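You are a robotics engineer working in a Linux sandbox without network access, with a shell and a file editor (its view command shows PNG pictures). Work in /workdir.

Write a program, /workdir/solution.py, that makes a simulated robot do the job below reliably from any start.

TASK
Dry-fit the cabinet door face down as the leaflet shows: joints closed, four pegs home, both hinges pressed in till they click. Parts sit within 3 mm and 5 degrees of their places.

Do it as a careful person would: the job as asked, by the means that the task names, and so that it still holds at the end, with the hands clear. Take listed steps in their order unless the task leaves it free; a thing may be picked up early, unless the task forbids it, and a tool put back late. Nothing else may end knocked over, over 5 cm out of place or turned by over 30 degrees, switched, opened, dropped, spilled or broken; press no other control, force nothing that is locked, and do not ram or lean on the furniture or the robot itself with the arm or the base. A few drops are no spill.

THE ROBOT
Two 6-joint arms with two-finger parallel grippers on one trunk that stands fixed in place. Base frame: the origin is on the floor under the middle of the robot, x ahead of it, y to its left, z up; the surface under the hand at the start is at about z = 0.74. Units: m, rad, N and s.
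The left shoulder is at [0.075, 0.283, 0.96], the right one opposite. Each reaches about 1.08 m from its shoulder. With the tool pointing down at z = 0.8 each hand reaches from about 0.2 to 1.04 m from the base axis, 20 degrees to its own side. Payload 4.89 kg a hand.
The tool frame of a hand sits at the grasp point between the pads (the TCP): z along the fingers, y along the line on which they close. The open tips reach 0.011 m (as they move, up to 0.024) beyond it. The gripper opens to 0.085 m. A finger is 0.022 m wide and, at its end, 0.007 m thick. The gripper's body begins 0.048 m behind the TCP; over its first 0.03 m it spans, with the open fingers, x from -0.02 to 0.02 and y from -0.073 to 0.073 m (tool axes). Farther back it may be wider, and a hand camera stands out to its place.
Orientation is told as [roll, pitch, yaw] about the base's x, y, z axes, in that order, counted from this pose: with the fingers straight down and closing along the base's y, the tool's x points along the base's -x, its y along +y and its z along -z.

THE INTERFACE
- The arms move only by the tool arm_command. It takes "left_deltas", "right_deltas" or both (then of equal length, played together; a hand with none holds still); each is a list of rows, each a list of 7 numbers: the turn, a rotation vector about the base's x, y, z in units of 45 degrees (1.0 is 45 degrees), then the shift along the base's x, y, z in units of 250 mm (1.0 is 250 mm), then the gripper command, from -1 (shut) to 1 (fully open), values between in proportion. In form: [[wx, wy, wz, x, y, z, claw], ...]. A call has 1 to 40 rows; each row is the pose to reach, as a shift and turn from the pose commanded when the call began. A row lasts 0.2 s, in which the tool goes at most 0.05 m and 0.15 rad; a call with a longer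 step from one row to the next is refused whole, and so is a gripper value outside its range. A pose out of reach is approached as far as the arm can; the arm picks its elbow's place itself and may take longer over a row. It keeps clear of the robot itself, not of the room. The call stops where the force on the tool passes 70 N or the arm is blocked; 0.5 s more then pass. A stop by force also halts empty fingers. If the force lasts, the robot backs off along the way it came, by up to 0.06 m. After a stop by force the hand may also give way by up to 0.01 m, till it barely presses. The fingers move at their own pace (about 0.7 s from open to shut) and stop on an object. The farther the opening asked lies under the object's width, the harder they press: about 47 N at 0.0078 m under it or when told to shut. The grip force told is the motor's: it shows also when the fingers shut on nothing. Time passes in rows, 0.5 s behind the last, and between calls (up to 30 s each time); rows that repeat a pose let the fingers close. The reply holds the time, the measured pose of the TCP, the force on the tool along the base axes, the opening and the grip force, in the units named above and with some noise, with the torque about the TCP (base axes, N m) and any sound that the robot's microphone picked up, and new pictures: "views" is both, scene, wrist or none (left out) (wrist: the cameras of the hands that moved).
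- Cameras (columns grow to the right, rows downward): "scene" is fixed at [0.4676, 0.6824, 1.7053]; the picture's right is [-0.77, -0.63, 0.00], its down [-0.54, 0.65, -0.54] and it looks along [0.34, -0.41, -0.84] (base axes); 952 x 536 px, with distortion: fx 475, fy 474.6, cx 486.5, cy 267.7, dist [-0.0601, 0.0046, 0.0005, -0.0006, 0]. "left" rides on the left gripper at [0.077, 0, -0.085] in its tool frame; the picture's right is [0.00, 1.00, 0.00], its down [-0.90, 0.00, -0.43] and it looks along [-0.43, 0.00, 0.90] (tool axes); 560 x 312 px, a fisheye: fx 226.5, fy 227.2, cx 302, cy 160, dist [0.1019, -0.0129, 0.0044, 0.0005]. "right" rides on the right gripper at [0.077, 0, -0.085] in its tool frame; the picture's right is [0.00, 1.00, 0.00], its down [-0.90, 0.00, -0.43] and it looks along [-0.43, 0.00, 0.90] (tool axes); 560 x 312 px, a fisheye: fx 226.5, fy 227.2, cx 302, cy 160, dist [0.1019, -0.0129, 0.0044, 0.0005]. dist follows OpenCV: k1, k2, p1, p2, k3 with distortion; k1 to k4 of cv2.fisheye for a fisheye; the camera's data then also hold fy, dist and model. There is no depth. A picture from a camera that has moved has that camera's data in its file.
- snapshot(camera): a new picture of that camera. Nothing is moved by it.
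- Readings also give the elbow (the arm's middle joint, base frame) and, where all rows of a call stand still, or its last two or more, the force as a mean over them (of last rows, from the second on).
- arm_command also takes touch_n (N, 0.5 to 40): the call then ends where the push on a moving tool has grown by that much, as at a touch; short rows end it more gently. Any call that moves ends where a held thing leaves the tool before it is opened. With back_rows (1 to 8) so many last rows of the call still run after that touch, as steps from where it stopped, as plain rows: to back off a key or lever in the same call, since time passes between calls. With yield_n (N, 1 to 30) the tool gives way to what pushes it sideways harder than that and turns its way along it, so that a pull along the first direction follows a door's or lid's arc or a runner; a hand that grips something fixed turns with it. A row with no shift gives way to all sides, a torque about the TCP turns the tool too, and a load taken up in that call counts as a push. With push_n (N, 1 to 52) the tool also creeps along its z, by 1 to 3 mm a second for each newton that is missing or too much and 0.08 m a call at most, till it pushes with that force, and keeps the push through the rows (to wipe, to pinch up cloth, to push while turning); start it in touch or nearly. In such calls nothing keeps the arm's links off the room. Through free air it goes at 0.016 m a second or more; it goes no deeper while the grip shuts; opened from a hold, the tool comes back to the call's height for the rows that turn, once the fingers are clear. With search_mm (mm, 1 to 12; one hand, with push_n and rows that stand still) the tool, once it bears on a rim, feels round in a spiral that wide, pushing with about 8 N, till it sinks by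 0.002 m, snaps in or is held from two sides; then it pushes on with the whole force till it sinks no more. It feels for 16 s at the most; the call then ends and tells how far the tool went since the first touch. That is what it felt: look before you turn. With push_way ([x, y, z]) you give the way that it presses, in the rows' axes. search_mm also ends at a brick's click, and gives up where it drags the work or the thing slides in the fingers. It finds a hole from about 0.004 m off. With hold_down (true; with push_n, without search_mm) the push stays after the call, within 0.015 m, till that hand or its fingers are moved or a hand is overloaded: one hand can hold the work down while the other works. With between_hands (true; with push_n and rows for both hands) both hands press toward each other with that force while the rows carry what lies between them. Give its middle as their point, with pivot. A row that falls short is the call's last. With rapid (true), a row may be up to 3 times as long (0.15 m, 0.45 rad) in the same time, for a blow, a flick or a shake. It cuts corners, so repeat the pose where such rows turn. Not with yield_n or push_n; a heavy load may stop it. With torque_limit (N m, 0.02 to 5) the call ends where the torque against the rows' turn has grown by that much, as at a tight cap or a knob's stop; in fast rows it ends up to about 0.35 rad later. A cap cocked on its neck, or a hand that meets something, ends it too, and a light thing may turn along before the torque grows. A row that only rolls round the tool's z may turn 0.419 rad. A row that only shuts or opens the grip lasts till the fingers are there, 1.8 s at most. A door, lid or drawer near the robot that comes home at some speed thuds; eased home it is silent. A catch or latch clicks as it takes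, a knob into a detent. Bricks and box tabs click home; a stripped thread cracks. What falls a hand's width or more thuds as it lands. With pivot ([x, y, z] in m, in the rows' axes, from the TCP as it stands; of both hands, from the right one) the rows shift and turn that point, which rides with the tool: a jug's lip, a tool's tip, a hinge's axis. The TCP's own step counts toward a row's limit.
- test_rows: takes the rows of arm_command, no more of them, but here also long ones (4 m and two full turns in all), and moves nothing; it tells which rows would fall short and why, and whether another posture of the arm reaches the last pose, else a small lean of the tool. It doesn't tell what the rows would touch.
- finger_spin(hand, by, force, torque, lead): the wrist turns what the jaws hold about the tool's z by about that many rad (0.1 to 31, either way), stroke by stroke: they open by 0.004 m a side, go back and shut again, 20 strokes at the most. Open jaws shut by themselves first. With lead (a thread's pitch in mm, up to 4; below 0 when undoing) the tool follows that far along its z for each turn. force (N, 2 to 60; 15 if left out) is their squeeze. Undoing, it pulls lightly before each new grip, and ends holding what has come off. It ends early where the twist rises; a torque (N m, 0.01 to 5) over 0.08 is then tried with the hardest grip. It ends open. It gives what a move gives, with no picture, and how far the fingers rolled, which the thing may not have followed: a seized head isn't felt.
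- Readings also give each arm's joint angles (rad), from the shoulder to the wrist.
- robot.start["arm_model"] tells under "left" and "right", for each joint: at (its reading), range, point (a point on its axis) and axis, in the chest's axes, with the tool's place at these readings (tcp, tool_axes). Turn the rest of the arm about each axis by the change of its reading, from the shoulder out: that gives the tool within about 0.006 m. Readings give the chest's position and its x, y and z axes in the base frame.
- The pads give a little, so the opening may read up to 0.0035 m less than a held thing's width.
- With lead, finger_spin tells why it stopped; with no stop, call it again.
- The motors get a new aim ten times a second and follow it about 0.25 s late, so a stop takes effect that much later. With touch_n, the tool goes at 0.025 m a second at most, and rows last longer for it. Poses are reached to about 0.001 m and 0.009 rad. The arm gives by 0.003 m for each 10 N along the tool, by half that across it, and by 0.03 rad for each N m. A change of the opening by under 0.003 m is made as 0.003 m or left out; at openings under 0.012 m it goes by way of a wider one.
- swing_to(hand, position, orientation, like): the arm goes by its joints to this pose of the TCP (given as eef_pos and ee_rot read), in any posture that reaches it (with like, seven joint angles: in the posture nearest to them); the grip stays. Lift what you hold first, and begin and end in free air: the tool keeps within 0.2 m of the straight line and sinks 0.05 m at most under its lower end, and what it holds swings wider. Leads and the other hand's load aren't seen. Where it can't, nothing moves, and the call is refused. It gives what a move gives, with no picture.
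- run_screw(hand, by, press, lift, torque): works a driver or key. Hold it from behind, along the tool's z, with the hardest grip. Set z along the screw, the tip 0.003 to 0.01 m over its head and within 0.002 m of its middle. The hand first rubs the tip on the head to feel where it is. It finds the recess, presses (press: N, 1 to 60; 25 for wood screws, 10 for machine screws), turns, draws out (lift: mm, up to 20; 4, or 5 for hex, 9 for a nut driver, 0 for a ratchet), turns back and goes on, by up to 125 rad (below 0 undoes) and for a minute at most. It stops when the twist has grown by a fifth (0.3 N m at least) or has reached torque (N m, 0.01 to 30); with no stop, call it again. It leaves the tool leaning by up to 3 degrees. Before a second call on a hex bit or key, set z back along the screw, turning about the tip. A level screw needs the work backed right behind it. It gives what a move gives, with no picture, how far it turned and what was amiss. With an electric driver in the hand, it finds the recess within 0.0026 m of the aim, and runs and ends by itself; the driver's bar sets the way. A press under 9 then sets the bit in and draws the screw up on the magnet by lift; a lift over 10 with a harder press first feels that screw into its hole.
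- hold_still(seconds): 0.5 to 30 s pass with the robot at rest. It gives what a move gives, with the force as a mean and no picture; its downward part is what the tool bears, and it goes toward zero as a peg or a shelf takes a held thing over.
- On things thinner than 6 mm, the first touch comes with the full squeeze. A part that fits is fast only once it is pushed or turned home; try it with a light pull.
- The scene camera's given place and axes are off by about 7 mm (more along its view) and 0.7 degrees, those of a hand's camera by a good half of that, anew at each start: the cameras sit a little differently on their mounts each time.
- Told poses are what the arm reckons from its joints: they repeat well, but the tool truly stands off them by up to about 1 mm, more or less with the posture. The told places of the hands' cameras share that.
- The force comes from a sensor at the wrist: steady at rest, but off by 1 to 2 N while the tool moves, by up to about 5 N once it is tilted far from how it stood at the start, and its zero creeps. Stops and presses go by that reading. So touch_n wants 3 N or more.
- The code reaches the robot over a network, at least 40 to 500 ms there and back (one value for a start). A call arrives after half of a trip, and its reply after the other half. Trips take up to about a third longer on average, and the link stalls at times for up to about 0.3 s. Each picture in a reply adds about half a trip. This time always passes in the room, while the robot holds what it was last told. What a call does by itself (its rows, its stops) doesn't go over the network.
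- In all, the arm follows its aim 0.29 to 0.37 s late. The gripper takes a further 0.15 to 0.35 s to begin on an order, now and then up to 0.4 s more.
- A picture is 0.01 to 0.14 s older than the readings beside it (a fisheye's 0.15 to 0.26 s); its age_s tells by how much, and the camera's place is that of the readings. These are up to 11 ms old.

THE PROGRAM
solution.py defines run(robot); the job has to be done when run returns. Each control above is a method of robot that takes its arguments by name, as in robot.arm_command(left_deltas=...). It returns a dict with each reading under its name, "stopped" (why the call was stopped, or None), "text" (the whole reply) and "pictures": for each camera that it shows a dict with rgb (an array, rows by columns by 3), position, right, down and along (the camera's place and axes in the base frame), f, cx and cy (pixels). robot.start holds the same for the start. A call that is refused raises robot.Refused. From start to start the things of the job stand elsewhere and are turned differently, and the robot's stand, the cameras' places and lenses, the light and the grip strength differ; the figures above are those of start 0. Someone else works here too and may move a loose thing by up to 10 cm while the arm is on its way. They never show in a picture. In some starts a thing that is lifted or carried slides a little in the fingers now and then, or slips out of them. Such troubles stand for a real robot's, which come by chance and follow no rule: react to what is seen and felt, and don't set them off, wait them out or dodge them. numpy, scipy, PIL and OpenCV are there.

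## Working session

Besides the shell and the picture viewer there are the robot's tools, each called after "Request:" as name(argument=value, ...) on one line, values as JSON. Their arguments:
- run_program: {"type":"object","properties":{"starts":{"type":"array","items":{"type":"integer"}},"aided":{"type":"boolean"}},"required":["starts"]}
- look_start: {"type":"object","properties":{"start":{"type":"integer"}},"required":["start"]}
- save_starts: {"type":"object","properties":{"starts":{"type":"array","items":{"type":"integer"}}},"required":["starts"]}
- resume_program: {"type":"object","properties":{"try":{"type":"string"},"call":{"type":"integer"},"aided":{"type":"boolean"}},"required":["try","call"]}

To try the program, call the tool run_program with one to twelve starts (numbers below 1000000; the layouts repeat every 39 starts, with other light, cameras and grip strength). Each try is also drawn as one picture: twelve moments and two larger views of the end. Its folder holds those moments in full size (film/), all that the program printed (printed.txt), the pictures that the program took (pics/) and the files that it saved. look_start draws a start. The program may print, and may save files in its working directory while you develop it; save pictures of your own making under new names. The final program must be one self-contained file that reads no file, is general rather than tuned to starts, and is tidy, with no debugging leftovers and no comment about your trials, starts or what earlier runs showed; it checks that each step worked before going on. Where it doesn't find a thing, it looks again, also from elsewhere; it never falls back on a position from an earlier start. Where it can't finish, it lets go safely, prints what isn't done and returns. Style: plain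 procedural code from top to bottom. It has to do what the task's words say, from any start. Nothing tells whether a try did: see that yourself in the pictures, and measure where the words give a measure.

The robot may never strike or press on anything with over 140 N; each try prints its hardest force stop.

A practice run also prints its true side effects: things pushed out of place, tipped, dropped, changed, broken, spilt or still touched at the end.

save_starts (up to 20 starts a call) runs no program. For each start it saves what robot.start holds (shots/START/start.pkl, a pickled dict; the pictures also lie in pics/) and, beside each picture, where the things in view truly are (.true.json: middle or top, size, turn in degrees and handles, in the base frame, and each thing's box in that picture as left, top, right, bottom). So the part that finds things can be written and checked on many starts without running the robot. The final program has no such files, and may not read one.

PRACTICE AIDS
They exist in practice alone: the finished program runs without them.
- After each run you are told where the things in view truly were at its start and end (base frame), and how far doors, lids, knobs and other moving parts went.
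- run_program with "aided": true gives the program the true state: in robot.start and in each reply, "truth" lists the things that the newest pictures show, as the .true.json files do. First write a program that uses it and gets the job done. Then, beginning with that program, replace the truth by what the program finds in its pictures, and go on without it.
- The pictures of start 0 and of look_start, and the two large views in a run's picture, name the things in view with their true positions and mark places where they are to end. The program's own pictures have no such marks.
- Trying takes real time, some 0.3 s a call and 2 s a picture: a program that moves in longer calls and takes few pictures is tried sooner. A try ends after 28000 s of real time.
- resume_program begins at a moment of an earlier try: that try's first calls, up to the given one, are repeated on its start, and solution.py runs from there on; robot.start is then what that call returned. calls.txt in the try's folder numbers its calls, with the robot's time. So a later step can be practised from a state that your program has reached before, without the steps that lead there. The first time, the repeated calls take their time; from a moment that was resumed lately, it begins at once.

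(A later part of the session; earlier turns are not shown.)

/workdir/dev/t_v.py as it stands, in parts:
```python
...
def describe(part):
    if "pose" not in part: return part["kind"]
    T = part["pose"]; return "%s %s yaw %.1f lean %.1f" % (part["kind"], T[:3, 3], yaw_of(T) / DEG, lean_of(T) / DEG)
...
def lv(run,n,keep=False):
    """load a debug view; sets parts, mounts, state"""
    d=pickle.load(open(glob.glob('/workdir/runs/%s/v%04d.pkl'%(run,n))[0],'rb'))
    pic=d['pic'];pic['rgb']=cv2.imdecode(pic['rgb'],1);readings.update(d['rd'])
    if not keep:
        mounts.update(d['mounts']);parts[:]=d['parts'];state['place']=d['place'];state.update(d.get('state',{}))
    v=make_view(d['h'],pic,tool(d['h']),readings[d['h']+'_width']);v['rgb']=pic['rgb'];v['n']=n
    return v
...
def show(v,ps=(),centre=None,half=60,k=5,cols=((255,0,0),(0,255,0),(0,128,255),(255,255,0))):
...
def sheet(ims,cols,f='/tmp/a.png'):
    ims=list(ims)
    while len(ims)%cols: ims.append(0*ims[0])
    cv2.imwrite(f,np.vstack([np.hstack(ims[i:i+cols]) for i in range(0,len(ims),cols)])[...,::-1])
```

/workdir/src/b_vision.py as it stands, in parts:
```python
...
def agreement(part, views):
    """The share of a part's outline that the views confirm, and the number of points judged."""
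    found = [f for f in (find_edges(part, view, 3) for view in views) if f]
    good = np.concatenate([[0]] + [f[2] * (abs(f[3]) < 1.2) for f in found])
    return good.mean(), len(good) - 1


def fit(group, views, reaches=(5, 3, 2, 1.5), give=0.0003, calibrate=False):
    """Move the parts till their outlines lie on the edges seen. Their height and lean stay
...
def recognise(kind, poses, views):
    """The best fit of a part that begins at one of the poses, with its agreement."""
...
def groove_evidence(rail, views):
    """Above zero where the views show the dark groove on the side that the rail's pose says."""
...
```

Request:
run_program(starts=[39,40,42,43,44,45,46,47,48,49,50,51])

```text
start 39: the program ran to its end; ended at 1259 s after 668 calls; force stops 0; side effects: none; picture: runs/011_start39/film.png
truly, at the start (base frame, m): plain stile middle [0.942, -0.221, 0.758], turned 178.0 degrees; grooved rail middle [0.696, 0.017, 0.758], turned 64.0 degrees; grooved rail middle [0.724, -0.22, 0.758], turned 4.0 degrees; beadboard plank middle [0.735, 0.395, 0.755], turned 0.0 degrees; beadboard plank middle [0.735, 0.48, 0.755], turned 0.0 degrees; beadboard plank middle [0.714, 0.612, 0.755], turned -170.0 degrees; walnut peg middle [0.9, -0.02, 0.769], turned -90.0 degrees; walnut peg middle [0.9, -0.06, 0.769], turned -90.0 degrees; walnut peg middle [0.9, -0.1, 0.769], turned -90.0 degrees; walnut peg middle [0.9, -0.14, 0.769], turned -90.0 degrees; cup hinge middle [0.894, 0.635, 0.756], turned -89.0 degrees; cup hinge middle [0.772, 0.303, 0.761], turned -171.0 degrees; door parts board middle [0.775, 0.18, 0.751], turned -90.0 degrees; hinge stile middle [0.9, 0.18, 0.758], turned -90.0 degrees
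truly, at the end (base frame, m): plain stile middle [0.693, 0.181, 0.758], turned 92.0 degrees; grooved rail middle [0.798, 0.057, 0.758], turned 91.0 degrees; grooved rail middle [0.795, 0.307, 0.758], turned -89.0 degrees; beadboard plank middle [0.848, 0.183, 0.761], turned 91.0 degrees; beadboard plank middle [0.797, 0.182, 0.761], turned 91.0 degrees; beadboard plank middle [0.747, 0.181, 0.761], turned 91.0 degrees; walnut peg middle [0.886, 0.058, 0.772], turned -105.0 degrees; walnut peg middle [0.883, 0.309, 0.772], turned -64.0 degrees; walnut peg middle [0.901, -0.1, 0.769], turned -73.0 degrees; walnut peg middle [0.9, -0.14, 0.769], turned -90.0 degrees; cup hinge middle [0.894, 0.636, 0.756], turned -89.0 degrees; cup hinge middle [0.902, 0.467, 0.761], turned -30.0 degrees
Setback: the hole for the peg is not to be found
Setback: the hole for the peg is not to be found
Setback: a peg is not where it was
Setback: a peg is not where it was
Setback: the hole for the peg is not to be found
Setback: the hole for the peg is not to be found
Setback: a peg is not where it was
Not done: peg, hinge, door

start 40: the program ran to its end; ended at 1144 s after 570 calls; force stops 0; side effects: none; picture: runs/011_start40/film.png
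truly, at the start (base frame, m): plain stile middle [0.852, -0.287, 0.758], turned -14.0 degrees; grooved rail middle [0.756, -0.004, 0.758], turned 23.0 degrees; grooved rail middle [0.735, -0.17, 0.758], turned 90.0 degrees; beadboard plank middle [0.696, 0.26, 0.755], turned 80.0 degrees; beadboard plank middle [0.735, 0.43, 0.755], turned 0.0 degrees; beadboard plank middle [0.769, 0.553, 0.755], turned -176.0 degrees; walnut peg middle [0.9, -0.07, 0.769], turned -90.0 degrees; walnut peg middle [0.9, -0.11, 0.769], turned -90.0 degrees; walnut peg middle [0.9, -0.15, 0.769], turned -90.0 degrees; walnut peg middle [0.9, -0.19, 0.769], turned -90.0 degrees; cup hinge middle [0.814, 0.154, 0.761], turned 101.0 degrees; cup hinge middle [0.905, 0.348, 0.761], turned -140.0 degrees; door parts board middle [0.775, 0.13, 0.751], turned -90.0 degrees; hinge stile middle [0.9, 0.13, 0.758], turned -90.0 degrees
truly, at the end (base frame, m): plain stile middle [0.852, -0.287, 0.758], turned -14.0 degrees; grooved rail middle [0.755, 0.005, 0.758], turned 90.0 degrees; grooved rail middle [0.735, -0.17, 0.758], turned 90.0 degrees; beadboard plank middle [0.696, 0.26, 0.755], turned 80.0 degrees; beadboard plank middle [0.735, 0.43, 0.755], turned 0.0 degrees; beadboard plank middle [0.769, 0.553, 0.755], turned -176.0 degrees; walnut peg middle [0.9, -0.07, 0.769], turned -90.0 degrees; walnut peg middle [0.9, -0.11, 0.769], turned -90.0 degrees; walnut peg middle [0.9, -0.15, 0.769], turned -90.0 degrees; walnut peg middle [0.9, -0.19, 0.769], turned -90.0 degrees; cup hinge middle [0.814, 0.154, 0.761], turned 101.0 degrees; cup hinge middle [0.905, 0.348, 0.761], turned -140.0 degrees
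Setback: the rail does not stay where it is laid
Setback: the rail does not stay where it is laid
Setback: there is no way to move the rail
Setback: the left hand does not hold the rail
Setback: the rail does not stay where it is laid
Setback: there is no way to move the rail
Setback: there is no way to move the rail
Not done: rail, plank, plain stile, door, peg, hinge

start 42: the program ran to its end; ended at 1308 s after 661 calls; force stops 0; side effects: none; picture: runs/011_start42/film.png
truly, at the start (base frame, m): plain stile middle [0.846, -0.237, 0.758], turned 180.0 degrees; grooved rail middle [0.715, -0.053, 0.758], turned -70.0 degrees; grooved rail middle [0.743, -0.163, 0.758], turned -84.0 degrees; beadboard plank middle [0.735, 0.345, 0.755], turned 0.0 degrees; beadboard plank middle [0.735, 0.43, 0.755], turned 0.0 degrees; beadboard plank middle [0.735, 0.515, 0.755], turned 0.0 degrees; walnut peg middle [0.9, -0.07, 0.769], turned -90.0 degrees; walnut peg middle [0.9, -0.11, 0.769], turned -90.0 degrees; walnut peg middle [0.9, -0.15, 0.769], turned -90.0 degrees; walnut peg middle [0.9, -0.19, 0.769], turned -90.0 degrees; cup hinge middle [0.817, 0.244, 0.761], turned -24.0 degrees; cup hinge middle [0.91, 0.518, 0.761], turned 171.0 degrees
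truly, at the end (base frame, m): plain stile middle [0.698, 0.13, 0.758], turned 90.0 degrees; grooved rail middle [0.799, 0.005, 0.758], turned 90.0 degrees; grooved rail middle [0.799, 0.255, 0.758], turned -90.0 degrees; beadboard plank middle [0.85, 0.13, 0.761], turned 90.0 degrees; beadboard plank middle [0.8, 0.13, 0.761], turned 90.0 degrees; beadboard plank middle [0.75, 0.13, 0.761], turned -90.0 degrees; walnut peg middle [0.887, 0.005, 0.772], turned -60.0 degrees; walnut peg middle [0.9, -0.15, 0.769], turned -90.0 degrees; walnut peg middle [0.9, -0.19, 0.769], turned -90.0 degrees; cup hinge middle [0.701, 0.62, 0.752], turned -62.0 degrees; cup hinge middle [0.911, 0.518, 0.761], turned 171.0 degrees
Setback: the right hand was stopped on its way
Setback: the left hand was stopped on its way
Setback: a finger met something beside the rail
Setback: the left hand was stopped on its way
Setback: a peg is not where it was
Setback: a peg is not where it was
Setback: a peg is not where it was
Not done: peg, hinge, door

start 43: the program ran to its end; ended at 1283 s after 667 calls; force stops 0; side effects: none; picture: runs/011_start43/film.png
truly, at the start (base frame, m): plain stile middle [0.759, -0.161, 0.758], turned 173.0 degrees; grooved rail middle [0.634, 0.188, 0.758], turned 161.0 degrees; grooved rail middle [0.735, -0.07, 0.758], turned 90.0 degrees; beadboard plank middle [0.828, 0.19, 0.755], turned -93.0 degrees; beadboard plank middle [0.715, 0.501, 0.755], turned 20.0 degrees; beadboard plank middle [0.72, 0.66, 0.755], turned 167.0 degrees; walnut peg middle [0.9, 0.03, 0.769], turned -90.0 degrees; walnut peg middle [0.9, -0.01, 0.769], turned -90.0 degrees; walnut peg middle [0.9, -0.05, 0.769], turned -90.0 degrees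; walnut peg middle [0.9, -0.09, 0.769], turned -90.0 degrees; cup hinge middle [0.81, 0.363, 0.761], turned 88.0 degrees; cup hinge middle [0.713, 0.346, 0.761], turned -41.0 degrees; door parts board middle [0.775, 0.23, 0.751], turned -90.0 degrees; hinge stile middle [0.9, 0.23, 0.758], turned -90.0 degrees; cabinet door leaflet middle [1.065, 0.23, 0.873], turned -90.0 degrees
truly, at the end (base frame, m): plain stile middle [0.698, 0.23, 0.758], turned 90.0 degrees; grooved rail middle [0.798, 0.105, 0.758], turned 90.0 degrees; grooved rail middle [0.799, 0.355, 0.758], turned -90.0 degrees; beadboard plank middle [0.849, 0.23, 0.761], turned 90.0 degrees; beadboard plank middle [0.799, 0.23, 0.761], turned 90.0 degrees; beadboard plank middle [0.749, 0.23, 0.761], turned 90.0 degrees; walnut peg middle [0.886, 0.105, 0.772], turned -90.0 degrees; walnut peg middle [0.9, -0.01, 0.769], turned -90.0 degrees; walnut peg middle [0.9, -0.05, 0.769], turned -90.0 degrees; walnut peg middle [0.9, -0.09, 0.769], turned -90.0 degrees; cup hinge middle [0.635, 0.774, 0.752], turned 63.0 degrees; cup hinge middle [0.77, 0.738, 0.752], turned 59.0 degrees
Setback: a finger met something beside the hinge
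Setback: the left hand does not hold the hinge
Setback: the left hand was stopped on its way
Setback: a peg is not where it was
Setback: a peg is not where it was
Setback: a peg is not where it was
Setback: a peg is not where it was
Not done: peg, hinge, door

start 44: the program ran to its end; ended at 1253 s after 654 calls; force stops 0; side effects: none; picture: runs/011_start44/film.png
truly, at the start (base frame, m): plain stile middle [0.775, -0.205, 0.758], turned 0.0 degrees; grooved rail middle [0.69, 0.037, 0.758], turned -15.0 degrees; grooved rail middle [0.735, -0.12, 0.758], turned 90.0 degrees; beadboard plank middle [0.735, 0.395, 0.755], turned 0.0 degrees; beadboard plank middle [0.735, 0.48, 0.755], turned 0.0 degrees; beadboard plank middle [0.797, 0.632, 0.754], turned -77.0 degrees; walnut peg middle [0.9, -0.02, 0.769], turned -90.0 degrees; walnut peg middle [0.9, -0.06, 0.769], turned -90.0 degrees; walnut peg middle [0.9, -0.1, 0.769], turned -90.0 degrees; walnut peg middle [0.9, -0.14, 0.769], turned -90.0 degrees; cup hinge middle [0.824, 0.174, 0.761], turned 66.0 degrees; cup hinge middle [0.946, 0.457, 0.757], turned 50.0 degrees; door parts board middle [0.775, 0.18, 0.751], turned -90.0 degrees; hinge stile middle [0.9, 0.18, 0.758], turned -90.0 degrees
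truly, at the end (base frame, m): plain stile middle [0.698, 0.179, 0.758], turned 90.0 degrees; grooved rail middle [0.799, 0.054, 0.758], turned 90.0 degrees; grooved rail middle [0.799, 0.304, 0.758], turned -90.0 degrees; beadboard plank middle [0.85, 0.179, 0.761], turned -90.0 degrees; beadboard plank middle [0.8, 0.179, 0.761], turned 90.0 degrees; beadboard plank middle [0.75, 0.179, 0.761], turned -90.0 degrees; walnut peg middle [0.887, 0.054, 0.772], turned -105.0 degrees; walnut peg middle [0.9, -0.06, 0.769], turned -90.0 degrees; walnut peg middle [0.9, -0.1, 0.769], turned -90.0 degrees; walnut peg middle [0.9, -0.14, 0.769], turned -90.0 degrees; cup hinge middle [0.736, -0.058, 0.761], turned -90.0 degrees; cup hinge middle [0.946, 0.457, 0.757], turned 50.0 degrees
Setback: the plank does not enter its joint
Setback: the joint of the plank does not close
Setback: a peg is not where it was
Setback: a peg is not where it was
Setback: a peg is not where it was
Setback: a peg is not where it was
Setback: a peg is not where it was
Not done: peg, hinge, door

start 45: the program ran to its end; ended at 996 s after 453 calls; force stops 0; side effects: none; picture: runs/011_start45/film.png
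truly, at the start (base frame, m): plain stile middle [0.858, -0.28, 0.758], turned 171.0 degrees; grooved rail middle [0.659, -0.002, 0.758], turned -141.0 degrees; grooved rail middle [0.735, -0.17, 0.758], turned 90.0 degrees; beadboard plank middle [0.733, 0.27, 0.755], turned -179.0 degrees; beadboard plank middle [0.743, 0.388, 0.755], turned 14.0 degrees; beadboard plank middle [0.733, 0.578, 0.755], turned -114.0 degrees; walnut peg middle [0.9, -0.07, 0.769], turned -90.0 degrees; walnut peg middle [0.9, -0.11, 0.769], turned -90.0 degrees; walnut peg middle [0.9, -0.15, 0.769], turned -90.0 degrees; walnut peg middle [0.9, -0.19, 0.769], turned -90.0 degrees; cup hinge middle [0.934, 0.393, 0.757], turned -73.0 degrees; cup hinge middle [0.969, 0.51, 0.757], turned 114.0 degrees; door parts board middle [0.775, 0.13, 0.751], turned -90.0 degrees; hinge stile middle [0.899, 0.13, 0.758], turned -90.0 degrees
truly, at the end (base frame, m): plain stile middle [0.858, -0.28, 0.758], turned 171.0 degrees; grooved rail middle [0.757, 0.005, 0.758], turned 90.0 degrees; grooved rail middle [0.735, -0.17, 0.758], turned 90.0 degrees; beadboard plank middle [0.733, 0.27, 0.755], turned -179.0 degrees; beadboard plank middle [0.743, 0.388, 0.755], turned 14.0 degrees; beadboard plank middle [0.733, 0.579, 0.755], turned -114.0 degrees; walnut peg middle [0.9, -0.07, 0.769], turned -90.0 degrees; walnut peg middle [0.9, -0.11, 0.769], turned -90.0 degrees; walnut peg middle [0.9, -0.15, 0.769], turned -90.0 degrees; walnut peg middle [0.9, -0.19, 0.769], turned -90.0 degrees; cup hinge middle [0.934, 0.393, 0.757], turned -73.0 degrees; cup hinge middle [0.969, 0.51, 0.757], turned 114.0 degrees
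Setback: there is no way to move the rail
Setback: there is no way to move the rail
Setback: the rail does not stay where it is laid
Setback: the left hand does not hold the rail
Setback: there is no way to move the rail
Setback: there is no way to move the rail
Setback: there is no way to move the rail
Not done: rail, plank, plain stile, door, peg, hinge

start 46: the program ran to its end; ended at 1754 s after 886 calls; force stops 0; side effects: none; picture: runs/011_start46/film.png
truly, at the start (base frame, m): plain stile middle [0.77, -0.282, 0.758], turned -178.0 degrees; grooved rail middle [0.69, -0.046, 0.758], turned 60.0 degrees; grooved rail middle [0.735, -0.17, 0.758], turned 90.0 degrees; beadboard plank middle [0.728, 0.251, 0.755], turned 35.0 degrees; beadboard plank middle [0.735, 0.43, 0.755], turned 0.0 degrees; beadboard plank middle [0.735, 0.515, 0.755], turned 0.0 degrees; walnut peg middle [0.9, -0.07, 0.769], turned -90.0 degrees; walnut peg middle [0.9, -0.11, 0.769], turned -90.0 degrees; walnut peg middle [0.9, -0.15, 0.769], turned -90.0 degrees; walnut peg middle [0.9, -0.19, 0.769], turned -90.0 degrees; cup hinge middle [0.963, 0.423, 0.756], turned 175.0 degrees; cup hinge middle [0.907, 0.515, 0.761], turned 38.0 degrees; door parts board middle [0.775, 0.13, 0.751], turned -90.0 degrees; hinge stile middle [0.9, 0.13, 0.758], turned -90.0 degrees
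truly, at the end (base frame, m): plain stile middle [0.698, 0.127, 0.758], turned 90.0 degrees; grooved rail middle [0.799, 0.001, 0.758], turned 89.0 degrees; grooved rail middle [0.799, 0.252, 0.758], turned -91.0 degrees; beadboard plank middle [0.75, 0.127, 0.761], turned -90.0 degrees; beadboard plank middle [0.85, 0.126, 0.761], turned 90.0 degrees; beadboard plank middle [0.8, 0.127, 0.761], turned -90.0 degrees; walnut peg middle [0.888, 0.251, 0.772], turned -75.0 degrees; walnut peg middle [0.887, 0.001, 0.772], turned -46.0 degrees; walnut peg middle [0.711, 0.252, 0.772], turned -46.0 degrees; walnut peg middle [0.711, 0.002, 0.772], turned 90.0 degrees; cup hinge middle [0.964, 0.422, 0.756], turned 177.0 degrees; cup hinge middle [0.903, 0.056, 0.795], turned -90.0 degrees
Setback: the rail does not enter its joint
Setback: the rail does not enter its joint
Setback: there is no way to move the hinge
Setback: there is no way to move the hinge
Setback: there is no way to move the hinge
Setback: there is no way to move the hinge
Setback: there is no way to move the hinge
Not done: hinge, door

start 47: the program ran to its end; ended at 1706 s after 864 calls; force stops 0; side effects: none; picture: runs/011_start47/film.png
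truly, at the start (base frame, m): plain stile middle [0.855, -0.302, 0.758], turned 12.0 degrees; grooved rail middle [0.759, 0.005, 0.758], turned 12.0 degrees; grooved rail middle [0.735, -0.17, 0.758], turned 90.0 degrees; beadboard plank middle [0.69, 0.247, 0.755], turned -45.0 degrees; beadboard plank middle [0.94, 0.422, 0.755], turned 3.0 degrees; beadboard plank middle [0.73, 0.54, 0.755], turned 179.0 degrees; walnut peg middle [0.9, -0.07, 0.769], turned -90.0 degrees; walnut peg middle [0.9, -0.11, 0.769], turned -90.0 degrees; walnut peg middle [0.9, -0.15, 0.769], turned -90.0 degrees; walnut peg middle [0.9, -0.19, 0.769], turned -90.0 degrees; cup hinge middle [0.82, 0.262, 0.761], turned -91.0 degrees; cup hinge middle [0.899, 0.559, 0.761], turned 109.0 degrees; door parts board middle [0.775, 0.13, 0.751], turned -90.0 degrees; hinge stile middle [0.9, 0.13, 0.758], turned -90.0 degrees
truly, at the end (base frame, m): plain stile middle [0.692, 0.13, 0.758], turned 91.0 degrees; grooved rail middle [0.797, 0.008, 0.758], turned 92.0 degrees; grooved rail middle [0.79, 0.258, 0.758], turned -88.0 degrees; beadboard plank middle [0.744, 0.131, 0.761], turned 92.0 degrees; beadboard plank middle [0.844, 0.134, 0.761], turned 92.0 degrees; beadboard plank middle [0.794, 0.133, 0.761], turned 92.0 degrees; walnut peg middle [0.878, 0.26, 0.772], turned -73.0 degrees; walnut peg middle [0.886, 0.01, 0.772], turned -58.0 degrees; walnut peg middle [0.753, -0.169, 0.753], turned 65.0 degrees; walnut peg middle [0.701, 0.255, 0.772], turned -57.0 degrees; cup hinge middle [0.77, 0.384, 0.761], turned 30.0 degrees; cup hinge middle [0.9, 0.559, 0.761], turned 108.0 degrees
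Setback: the left hand was stopped on its way
Setback: a peg is not where it was
Setback: the right hand was stopped on its way
Setback: a peg is not where it was
Setback: a peg is not where it was
Setback: no peg is to be seen
Setback: a peg is not where it was
Not done: peg, hinge, door

start 48: the program ran to its end; ended at 1776 s after 798 calls; force stops 0; side effects: none; picture: runs/011_start48/film.png
truly, at the start (base frame, m): plain stile middle [0.775, -0.255, 0.758], turned 0.0 degrees; grooved rail middle [0.772, -0.019, 0.758], turned -31.0 degrees; grooved rail middle [0.735, -0.17, 0.758], turned 90.0 degrees; beadboard plank middle [0.669, 0.284, 0.755], turned -131.0 degrees; beadboard plank middle [0.735, 0.43, 0.755], turned 0.0 degrees; beadboard plank middle [0.682, 0.548, 0.755], turned 18.0 degrees; walnut peg middle [0.9, -0.07, 0.769], turned -90.0 degrees; walnut peg middle [0.9, -0.11, 0.769], turned -90.0 degrees; walnut peg middle [0.9, -0.15, 0.769], turned -90.0 degrees; walnut peg middle [0.9, -0.19, 0.769], turned -90.0 degrees; cup hinge middle [0.825, 0.234, 0.761], turned 66.0 degrees; cup hinge middle [0.903, 0.535, 0.761], turned -98.0 degrees; door parts board middle [0.775, 0.13, 0.751], turned -90.0 degrees
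truly, at the end (base frame, m): plain stile middle [0.698, 0.13, 0.758], turned 90.0 degrees; grooved rail middle [0.799, 0.005, 0.758], turned 90.0 degrees; grooved rail middle [0.799, 0.255, 0.758], turned -90.0 degrees; beadboard plank middle [0.75, 0.131, 0.761], turned 90.0 degrees; beadboard plank middle [0.85, 0.131, 0.761], turned 90.0 degrees; beadboard plank middle [0.8, 0.13, 0.761], turned 90.0 degrees; walnut peg middle [0.9, -0.07, 0.769], turned -90.0 degrees; walnut peg middle [0.9, -0.11, 0.769], turned -90.0 degrees; walnut peg middle [0.887, 0.005, 0.772], turned -60.0 degrees; walnut peg middle [0.9, -0.19, 0.769], turned -90.0 degrees; cup hinge middle [0.869, 0.368, 0.761], turned -60.0 degrees; cup hinge middle [0.903, 0.535, 0.761], turned -98.0 degrees
Setback: there is no way to move the rail
Setback: there is no way to move the rail
Setback: the left hand does not hold the rail
Setback: there is no way to move the rail
Setback: there is no way to move the rail
Setback: a peg is not where it was
Setback: a peg is not where it was
Not done: peg, hinge, door

start 49: the program ran to its end; ended at 1190 s after 649 calls; force stops 0; side effects: none; picture: runs/011_start49/film.png
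truly, at the start (base frame, m): plain stile middle [0.838, -0.307, 0.758], turned -177.0 degrees; grooved rail middle [0.653, 0.055, 0.758], turned -29.0 degrees; grooved rail middle [0.735, -0.22, 0.758], turned 90.0 degrees; beadboard plank middle [0.735, 0.295, 0.755], turned 0.0 degrees; beadboard plank middle [0.735, 0.38, 0.755], turned 0.0 degrees; beadboard plank middle [0.735, 0.465, 0.755], turned 0.0 degrees; walnut peg middle [0.9, -0.12, 0.769], turned -90.0 degrees; walnut peg middle [0.9, -0.16, 0.769], turned -90.0 degrees; walnut peg middle [0.9, -0.2, 0.769], turned -90.0 degrees; walnut peg middle [0.9, -0.24, 0.769], turned -90.0 degrees; cup hinge middle [0.901, 0.32, 0.788], turned -90.0 degrees; cup hinge middle [0.774, 0.216, 0.761], turned -30.0 degrees; door parts board middle [0.775, 0.08, 0.751], turned -90.0 degrees
truly, at the end (base frame, m): plain stile middle [0.696, 0.08, 0.758], turned 89.0 degrees; grooved rail middle [0.796, -0.046, 0.758], turned 90.0 degrees; grooved rail middle [0.799, 0.204, 0.758], turned -90.0 degrees; beadboard plank middle [0.848, 0.079, 0.761], turned 89.0 degrees; beadboard plank middle [0.798, 0.079, 0.761], turned 89.0 degrees; beadboard plank middle [0.748, 0.079, 0.761], turned 89.0 degrees; walnut peg middle [0.887, 0.203, 0.772], turned -105.0 degrees; walnut peg middle [0.885, -0.047, 0.772], turned -75.0 degrees; walnut peg middle [0.71, 0.205, 0.772], turned -45.0 degrees; walnut peg middle [0.708, -0.045, 0.772], turned 98.0 degrees; cup hinge middle [0.903, 0.148, 0.795], turned -90.0 degrees; cup hinge middle [0.901, 0.008, 0.795], turned -90.0 degrees
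Setback: a peg is not where it was
Setback: a peg is not where it was
Setback: the left hand does not hold the hinge

start 50: the program ran to its end; ended at 1266 s after 692 calls; force stops 0; side effects: none; picture: runs/011_start50/film.png
truly, at the start (base frame, m): plain stile middle [0.775, -0.255, 0.758], turned 0.0 degrees; grooved rail middle [0.784, -0.021, 0.758], turned -13.0 degrees; grooved rail middle [0.735, -0.17, 0.758], turned 90.0 degrees; beadboard plank middle [0.711, 0.28, 0.755], turned 105.0 degrees; beadboard plank middle [0.735, 0.43, 0.755], turned 0.0 degrees; beadboard plank middle [0.715, 0.518, 0.755], turned -179.0 degrees; walnut peg middle [0.9, -0.07, 0.769], turned -90.0 degrees; walnut peg middle [0.9, -0.11, 0.769], turned -90.0 degrees; walnut peg middle [0.9, -0.15, 0.769], turned -90.0 degrees; walnut peg middle [0.9, -0.19, 0.769], turned -90.0 degrees; cup hinge middle [0.932, 0.473, 0.758], turned 88.0 degrees; cup hinge middle [0.811, 0.29, 0.761], turned -133.0 degrees; door parts board middle [0.775, 0.13, 0.751], turned -90.0 degrees
truly, at the end (base frame, m): plain stile middle [0.69, 0.127, 0.758], turned 89.0 degrees; grooved rail middle [0.79, 0.001, 0.758], turned 89.0 degrees; grooved rail middle [0.793, 0.25, 0.758], turned -91.0 degrees; beadboard plank middle [0.742, 0.126, 0.761], turned 89.0 degrees; beadboard plank middle [0.842, 0.125, 0.761], turned 89.0 degrees; beadboard plank middle [0.792, 0.126, 0.761], turned 89.0 degrees; walnut peg middle [0.881, 0.25, 0.772], turned -75.0 degrees; walnut peg middle [0.878, -0.001, 0.772], turned -46.0 degrees; walnut peg middle [0.705, 0.251, 0.772], turned -46.0 degrees; walnut peg middle [0.702, 0.002, 0.772], turned 87.0 degrees; cup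 hinge middle [0.897, 0.194, 0.795], turned -90.0 degrees; cup hinge middle [0.895, 0.054, 0.795], turned -90.0 degrees
Setback: a peg is not where it was
Setback: a peg is not where it was
Setback: a peg is not where it was

start 51: the program ran to its end; ended at 1024 s after 494 calls; force stops 0; side effects: none; picture: runs/011_start51/film.png
truly, at the start (base frame, m): plain stile middle [0.714, -0.266, 0.758], turned 35.0 degrees; grooved rail middle [0.687, 0.043, 0.758], turned -25.0 degrees; grooved rail middle [0.735, -0.12, 0.758], turned 90.0 degrees; beadboard plank middle [0.726, 0.299, 0.755], turned 80.0 degrees; beadboard plank middle [0.942, 0.441, 0.755], turned -176.0 degrees; beadboard plank middle [0.785, 0.547, 0.755], turned 168.0 degrees; walnut peg middle [0.9, -0.02, 0.769], turned -90.0 degrees; walnut peg middle [0.9, -0.06, 0.769], turned -90.0 degrees; walnut peg middle [0.9, -0.1, 0.769], turned -90.0 degrees; walnut peg middle [0.9, -0.14, 0.769], turned -90.0 degrees; cup hinge middle [0.648, 0.327, 0.761], turned 104.0 degrees; cup hinge middle [0.835, 0.289, 0.763], turned 93.0 degrees; door parts board middle [0.775, 0.18, 0.751], turned -90.0 degrees; hinge stile middle [0.9, 0.18, 0.758], turned -90.0 degrees
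truly, at the end (base frame, m): plain stile middle [0.714, -0.266, 0.758], turned 35.0 degrees; grooved rail middle [0.757, 0.055, 0.758], turned 90.0 degrees; grooved rail middle [0.735, -0.12, 0.758], turned 90.0 degrees; beadboard plank middle [0.726, 0.299, 0.755], turned 80.0 degrees; beadboard plank middle [0.942, 0.441, 0.755], turned -176.0 degrees; beadboard plank middle [0.785, 0.547, 0.755], turned 168.0 degrees; walnut peg middle [0.9, -0.02, 0.769], turned -90.0 degrees; walnut peg middle [0.9, -0.06, 0.769], turned -90.0 degrees; walnut peg middle [0.9, -0.1, 0.769], turned -90.0 degrees; walnut peg middle [0.9, -0.14, 0.769], turned -90.0 degrees; cup hinge middle [0.648, 0.327, 0.761], turned 104.0 degrees; cup hinge middle [0.834, 0.289, 0.761], turned 93.0 degrees
Setback: there is no way to move the rail
Setback: there is no way to move the rail
Setback: the rail does not stay where it is laid
Setback: the rail does not stay where it is laid
Setback: the rail does not stay where it is laid
Setback: there is no way to move the rail
Setback: the rail does not stay where it is laid
Not done: rail, plank, plain stile, door, peg, hinge
```

```bash
cd /workdir; df -h /workdir | tail -1; du -sh runs; for s in 40 45 51; do echo "=== $s"; grep '^##' runs/011_start$s/trace.txt | grep -v "line up" | cut -c1-190 | sed -n '1,200p' | grep -E "calib|leaflet|found rail|confirm|groove|TROUBLE|take|remeasure" | head -16; done
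```

```text
/dev/vda        252G  3.4G   78G   5% /
1.8G	runs
=== 40
## [37 61s] calibrated right [0.899  0.1294 0.768 ] ((0.9408212001710755), 1589) [-0.0005  0.0035  0.0001]
## [48 84s] calibrated left [0.8993 0.1284 0.768 ] ((0.9496826764496621), 1648) [-0.0001 -0.0054  0.0054]
## [48 84s] leaflet [ 0. 16. -0.] 0.00deg
## [48 84s] found rail [ 0.7558 -0.0047  0.768 ] yaw -156.9 lean 0.0
## [48 84s] found rail [ 0.7346 -0.1706  0.768 ] yaw -90.0 lean 0.0
## [48 84s] take rail [ 0.7558 -0.0047  0.768 ] yaw -156.9 lean 0.0 right cost 0.4 tool [ 0.756 -0.005  0.774] [  0.  -0. -67.] -> [0.756 0.004 0.774] [-0. -0. -0.] True
## [53 125s] confirm rail 0.99 rail [ 0.7558 -0.0045  0.768 ] yaw -156.9 lean 0.0 moved [-0.   0.2  0. ] 0.05deg
## [53 125s] groove 0.16430356662361392
## [67 154s] remeasure hinge stile 0.98 253 moved [-0.4 -0.1 -0. ] 0.01deg
## [67 154s] confirm rail 0.95 rail [0.7566 0.004  0.766 ] yaw -90.2 lean 6.5 moved [ 0.5  0.5 -2. ] -0.13deg
## [67 154s] groove -0.1111710620538113
## [67 154s] take rail [0.7566 0.004  0.766 ] yaw 89.8 lean 6.5 left cost 1.4 tool [0.757 0.005 0.775] [  6.   0. 180.] -> [0.756 0.004 0.777] [-0. -0. -0.] True
## [72 163s] confirm rail 0.96 rail [0.7562 0.0034 0.768 ] yaw 89.8 lean 0.0 moved [-0.5 -0.6  2. ] -0.04deg
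## [72 163s] groove -0.078457464033742
## [72 163s] take rail [0.7562 0.0034 0.768 ] yaw -90.2 lean 0.0 left cost 0.4 tool [0.756 0.003 0.774] [-0. -0. -0.] -> [0.756 0.004 0.774] [-0. -0. -0.] True
## [77 173s] confirm rail 0.88 rail [0.7565 0.0033 0.768 ] yaw -90.2 lean 0.0 moved [ 0.3 -0.1  0. ] 0.06deg
=== 45
## [37 62s] calibrated right [0.8997 0.129  0.768 ] ((0.9249381286485013), 1580) [-0.0006 -0.0009 -0.0058]
## [48 86s] calibrated left [0.8996 0.1309 0.768 ] ((0.949016404776516), 1669) [0.0034 0.0031 0.0049]
## [48 86s] leaflet [ 0. -2.  0.] 0.00deg
## [48 86s] found rail [ 0.7347 -0.1707  0.768 ] yaw -90.1 lean 0.0
## [48 86s] found rail [ 0.659  -0.0023  0.768 ] yaw 38.7 lean 0.0
## [73 154s] found rail [ 0.7348 -0.1708  0.768 ] yaw -90.1 lean 0.0
## [73 154s] found rail [ 0.6589 -0.0023  0.768 ] yaw 38.7 lean 0.0
## [73 154s] take rail [ 0.6589 -0.0023  0.768 ] yaw 38.7 lean 0.0 left cost 0.5 tool [ 0.659 -0.002  0.774] [ -0.   0. 129.] -> [0.757 0.006 0.774] [-0. -0.  0.] True
## [78 195s] confirm rail 0.96 rail [ 0.6592 -0.001   0.768 ] yaw 38.9 lean 0.0 moved [0.3 1.3 0. ] 0.25deg
## [78 195s] groove 0.15240716353502343
## [91 219s] remeasure hinge stile 0.98 247 moved [ 0.1 -0.3  0. ] -0.02deg
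## [91 219s] confirm rail 0.93 rail [0.7574 0.0058 0.7654] yaw -89.7 lean 6.8 moved [ 0.5  0.3 -2.6] 0.11deg
## [91 219s] groove -0.09262492037977621
## [91 219s] TROUBLE there is no way to move the rail
## [118 260s] found rail [0.7574 0.0053 0.7662] yaw -90.0 lean 2.9
## [118 260s] found rail [ 0.7348 -0.1706  0.768 ] yaw -90.1 lean 0.0
=== 51
## [37 62s] calibrated right [0.8989 0.1802 0.768 ] ((0.9030538890415521), 1563) [ 0.0025  0.0015 -0.0047]
## [48 86s] calibrated left [0.8996 0.1801 0.768 ] ((0.947306334090076), 1709) [ 0.0023 -0.006  -0.0028]
## [48 86s] leaflet [ -0.1 -44.   -0. ] 0.00deg
## [48 86s] found rail [0.6866 0.0434 0.768 ] yaw 155.6 lean 0.0
## [48 86s] found rail [ 0.7344 -0.1199  0.768 ] yaw -90.0 lean 0.0
## [48 86s] take rail [0.6866 0.0434 0.768 ] yaw 155.6 lean 0.0 left cost 0.5 tool [0.687 0.043 0.774] [  -0.    0. -114.] -> [0.756 0.055 0.774] [ 0. -0. -0.] True
## [52 121s] confirm rail 0.98 rail [0.6869 0.0437 0.768 ] yaw 155.5 lean 0.0 moved [ 0.3  0.3 -0. ] -0.02deg
## [52 121s] groove 0.13699270239698572
## [65 144s] remeasure hinge stile 0.98 244 moved [ 0.1 -0.3  0. ] -0.10deg
## [65 144s] confirm rail 0.96 rail [0.7572 0.0559 0.7654] yaw -89.9 lean 6.4 moved [ 0.7  0.6 -2.6] 0.21deg
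## [65 144s] groove -0.08249213303128256
## [65 144s] TROUBLE there is no way to move the rail
## [92 186s] found rail [0.7563 0.056  0.768 ] yaw -90.0 lean 0.0
## [92 186s] found rail [ 0.7346 -0.12    0.768 ] yaw -90.0 lean 0.0
## [92 186s] take rail [0.7563 0.056  0.768 ] yaw -90.0 lean 0.0 left cost 0.4 tool [0.756 0.056 0.774] [0. 0. 0.] -> [0.756 0.055 0.774] [ 0. -0. -0.] True
## [97 227s] confirm rail 0.99 rail [0.7566 0.0559 0.768 ] yaw -89.9 lean 0.0 moved [ 0.3 -0.   0. ] 0.06deg
```

```bash
cd /workdir; cat > /tmp/t1.py <<'EOF'
exec(open('/workdir/dev/t_v.py').read())
ims=[]
for R,a,b in (('011_start40',65,67),('011_start51',63,65)):
    V=[lv(R,a),lv(R,b)]
    p=[q for q in parts if q['kind']=='rail' and 'place' in q][0]
    f=recognise('rail',[p['pose']],V);print(describe(f),f['score'])
    g=dict(p);fit([g],V,give=1e-5);print(describe(g),agreement(g,V),[groove_evidence(g,[v]) for v in V])
    ims+=[show(v,[f,g],f['pose'][:3,3],140,3)[120:720] for v in V]
sheet(ims,2)
EOF
python3 /tmp/t1.py
```

```text
rail [0.7566 0.004  0.766 ] yaw -90.2 lean 6.5 0.9507042253521126
rail [0.7562 0.0036 0.768 ] yaw -90.2 lean 0.0 (np.float64(0.8391193985466806), 141) [0, np.float64(0.47628596408107615)]
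rail [0.7572 0.0559 0.7654] yaw -89.9 lean 6.4 0.958041958041958
rail [0.7566 0.0556 0.768 ] yaw -89.9 lean 0.0 (np.float64(0.8226950354609929), 140) [0, np.float64(0.4094825223571533)]
```

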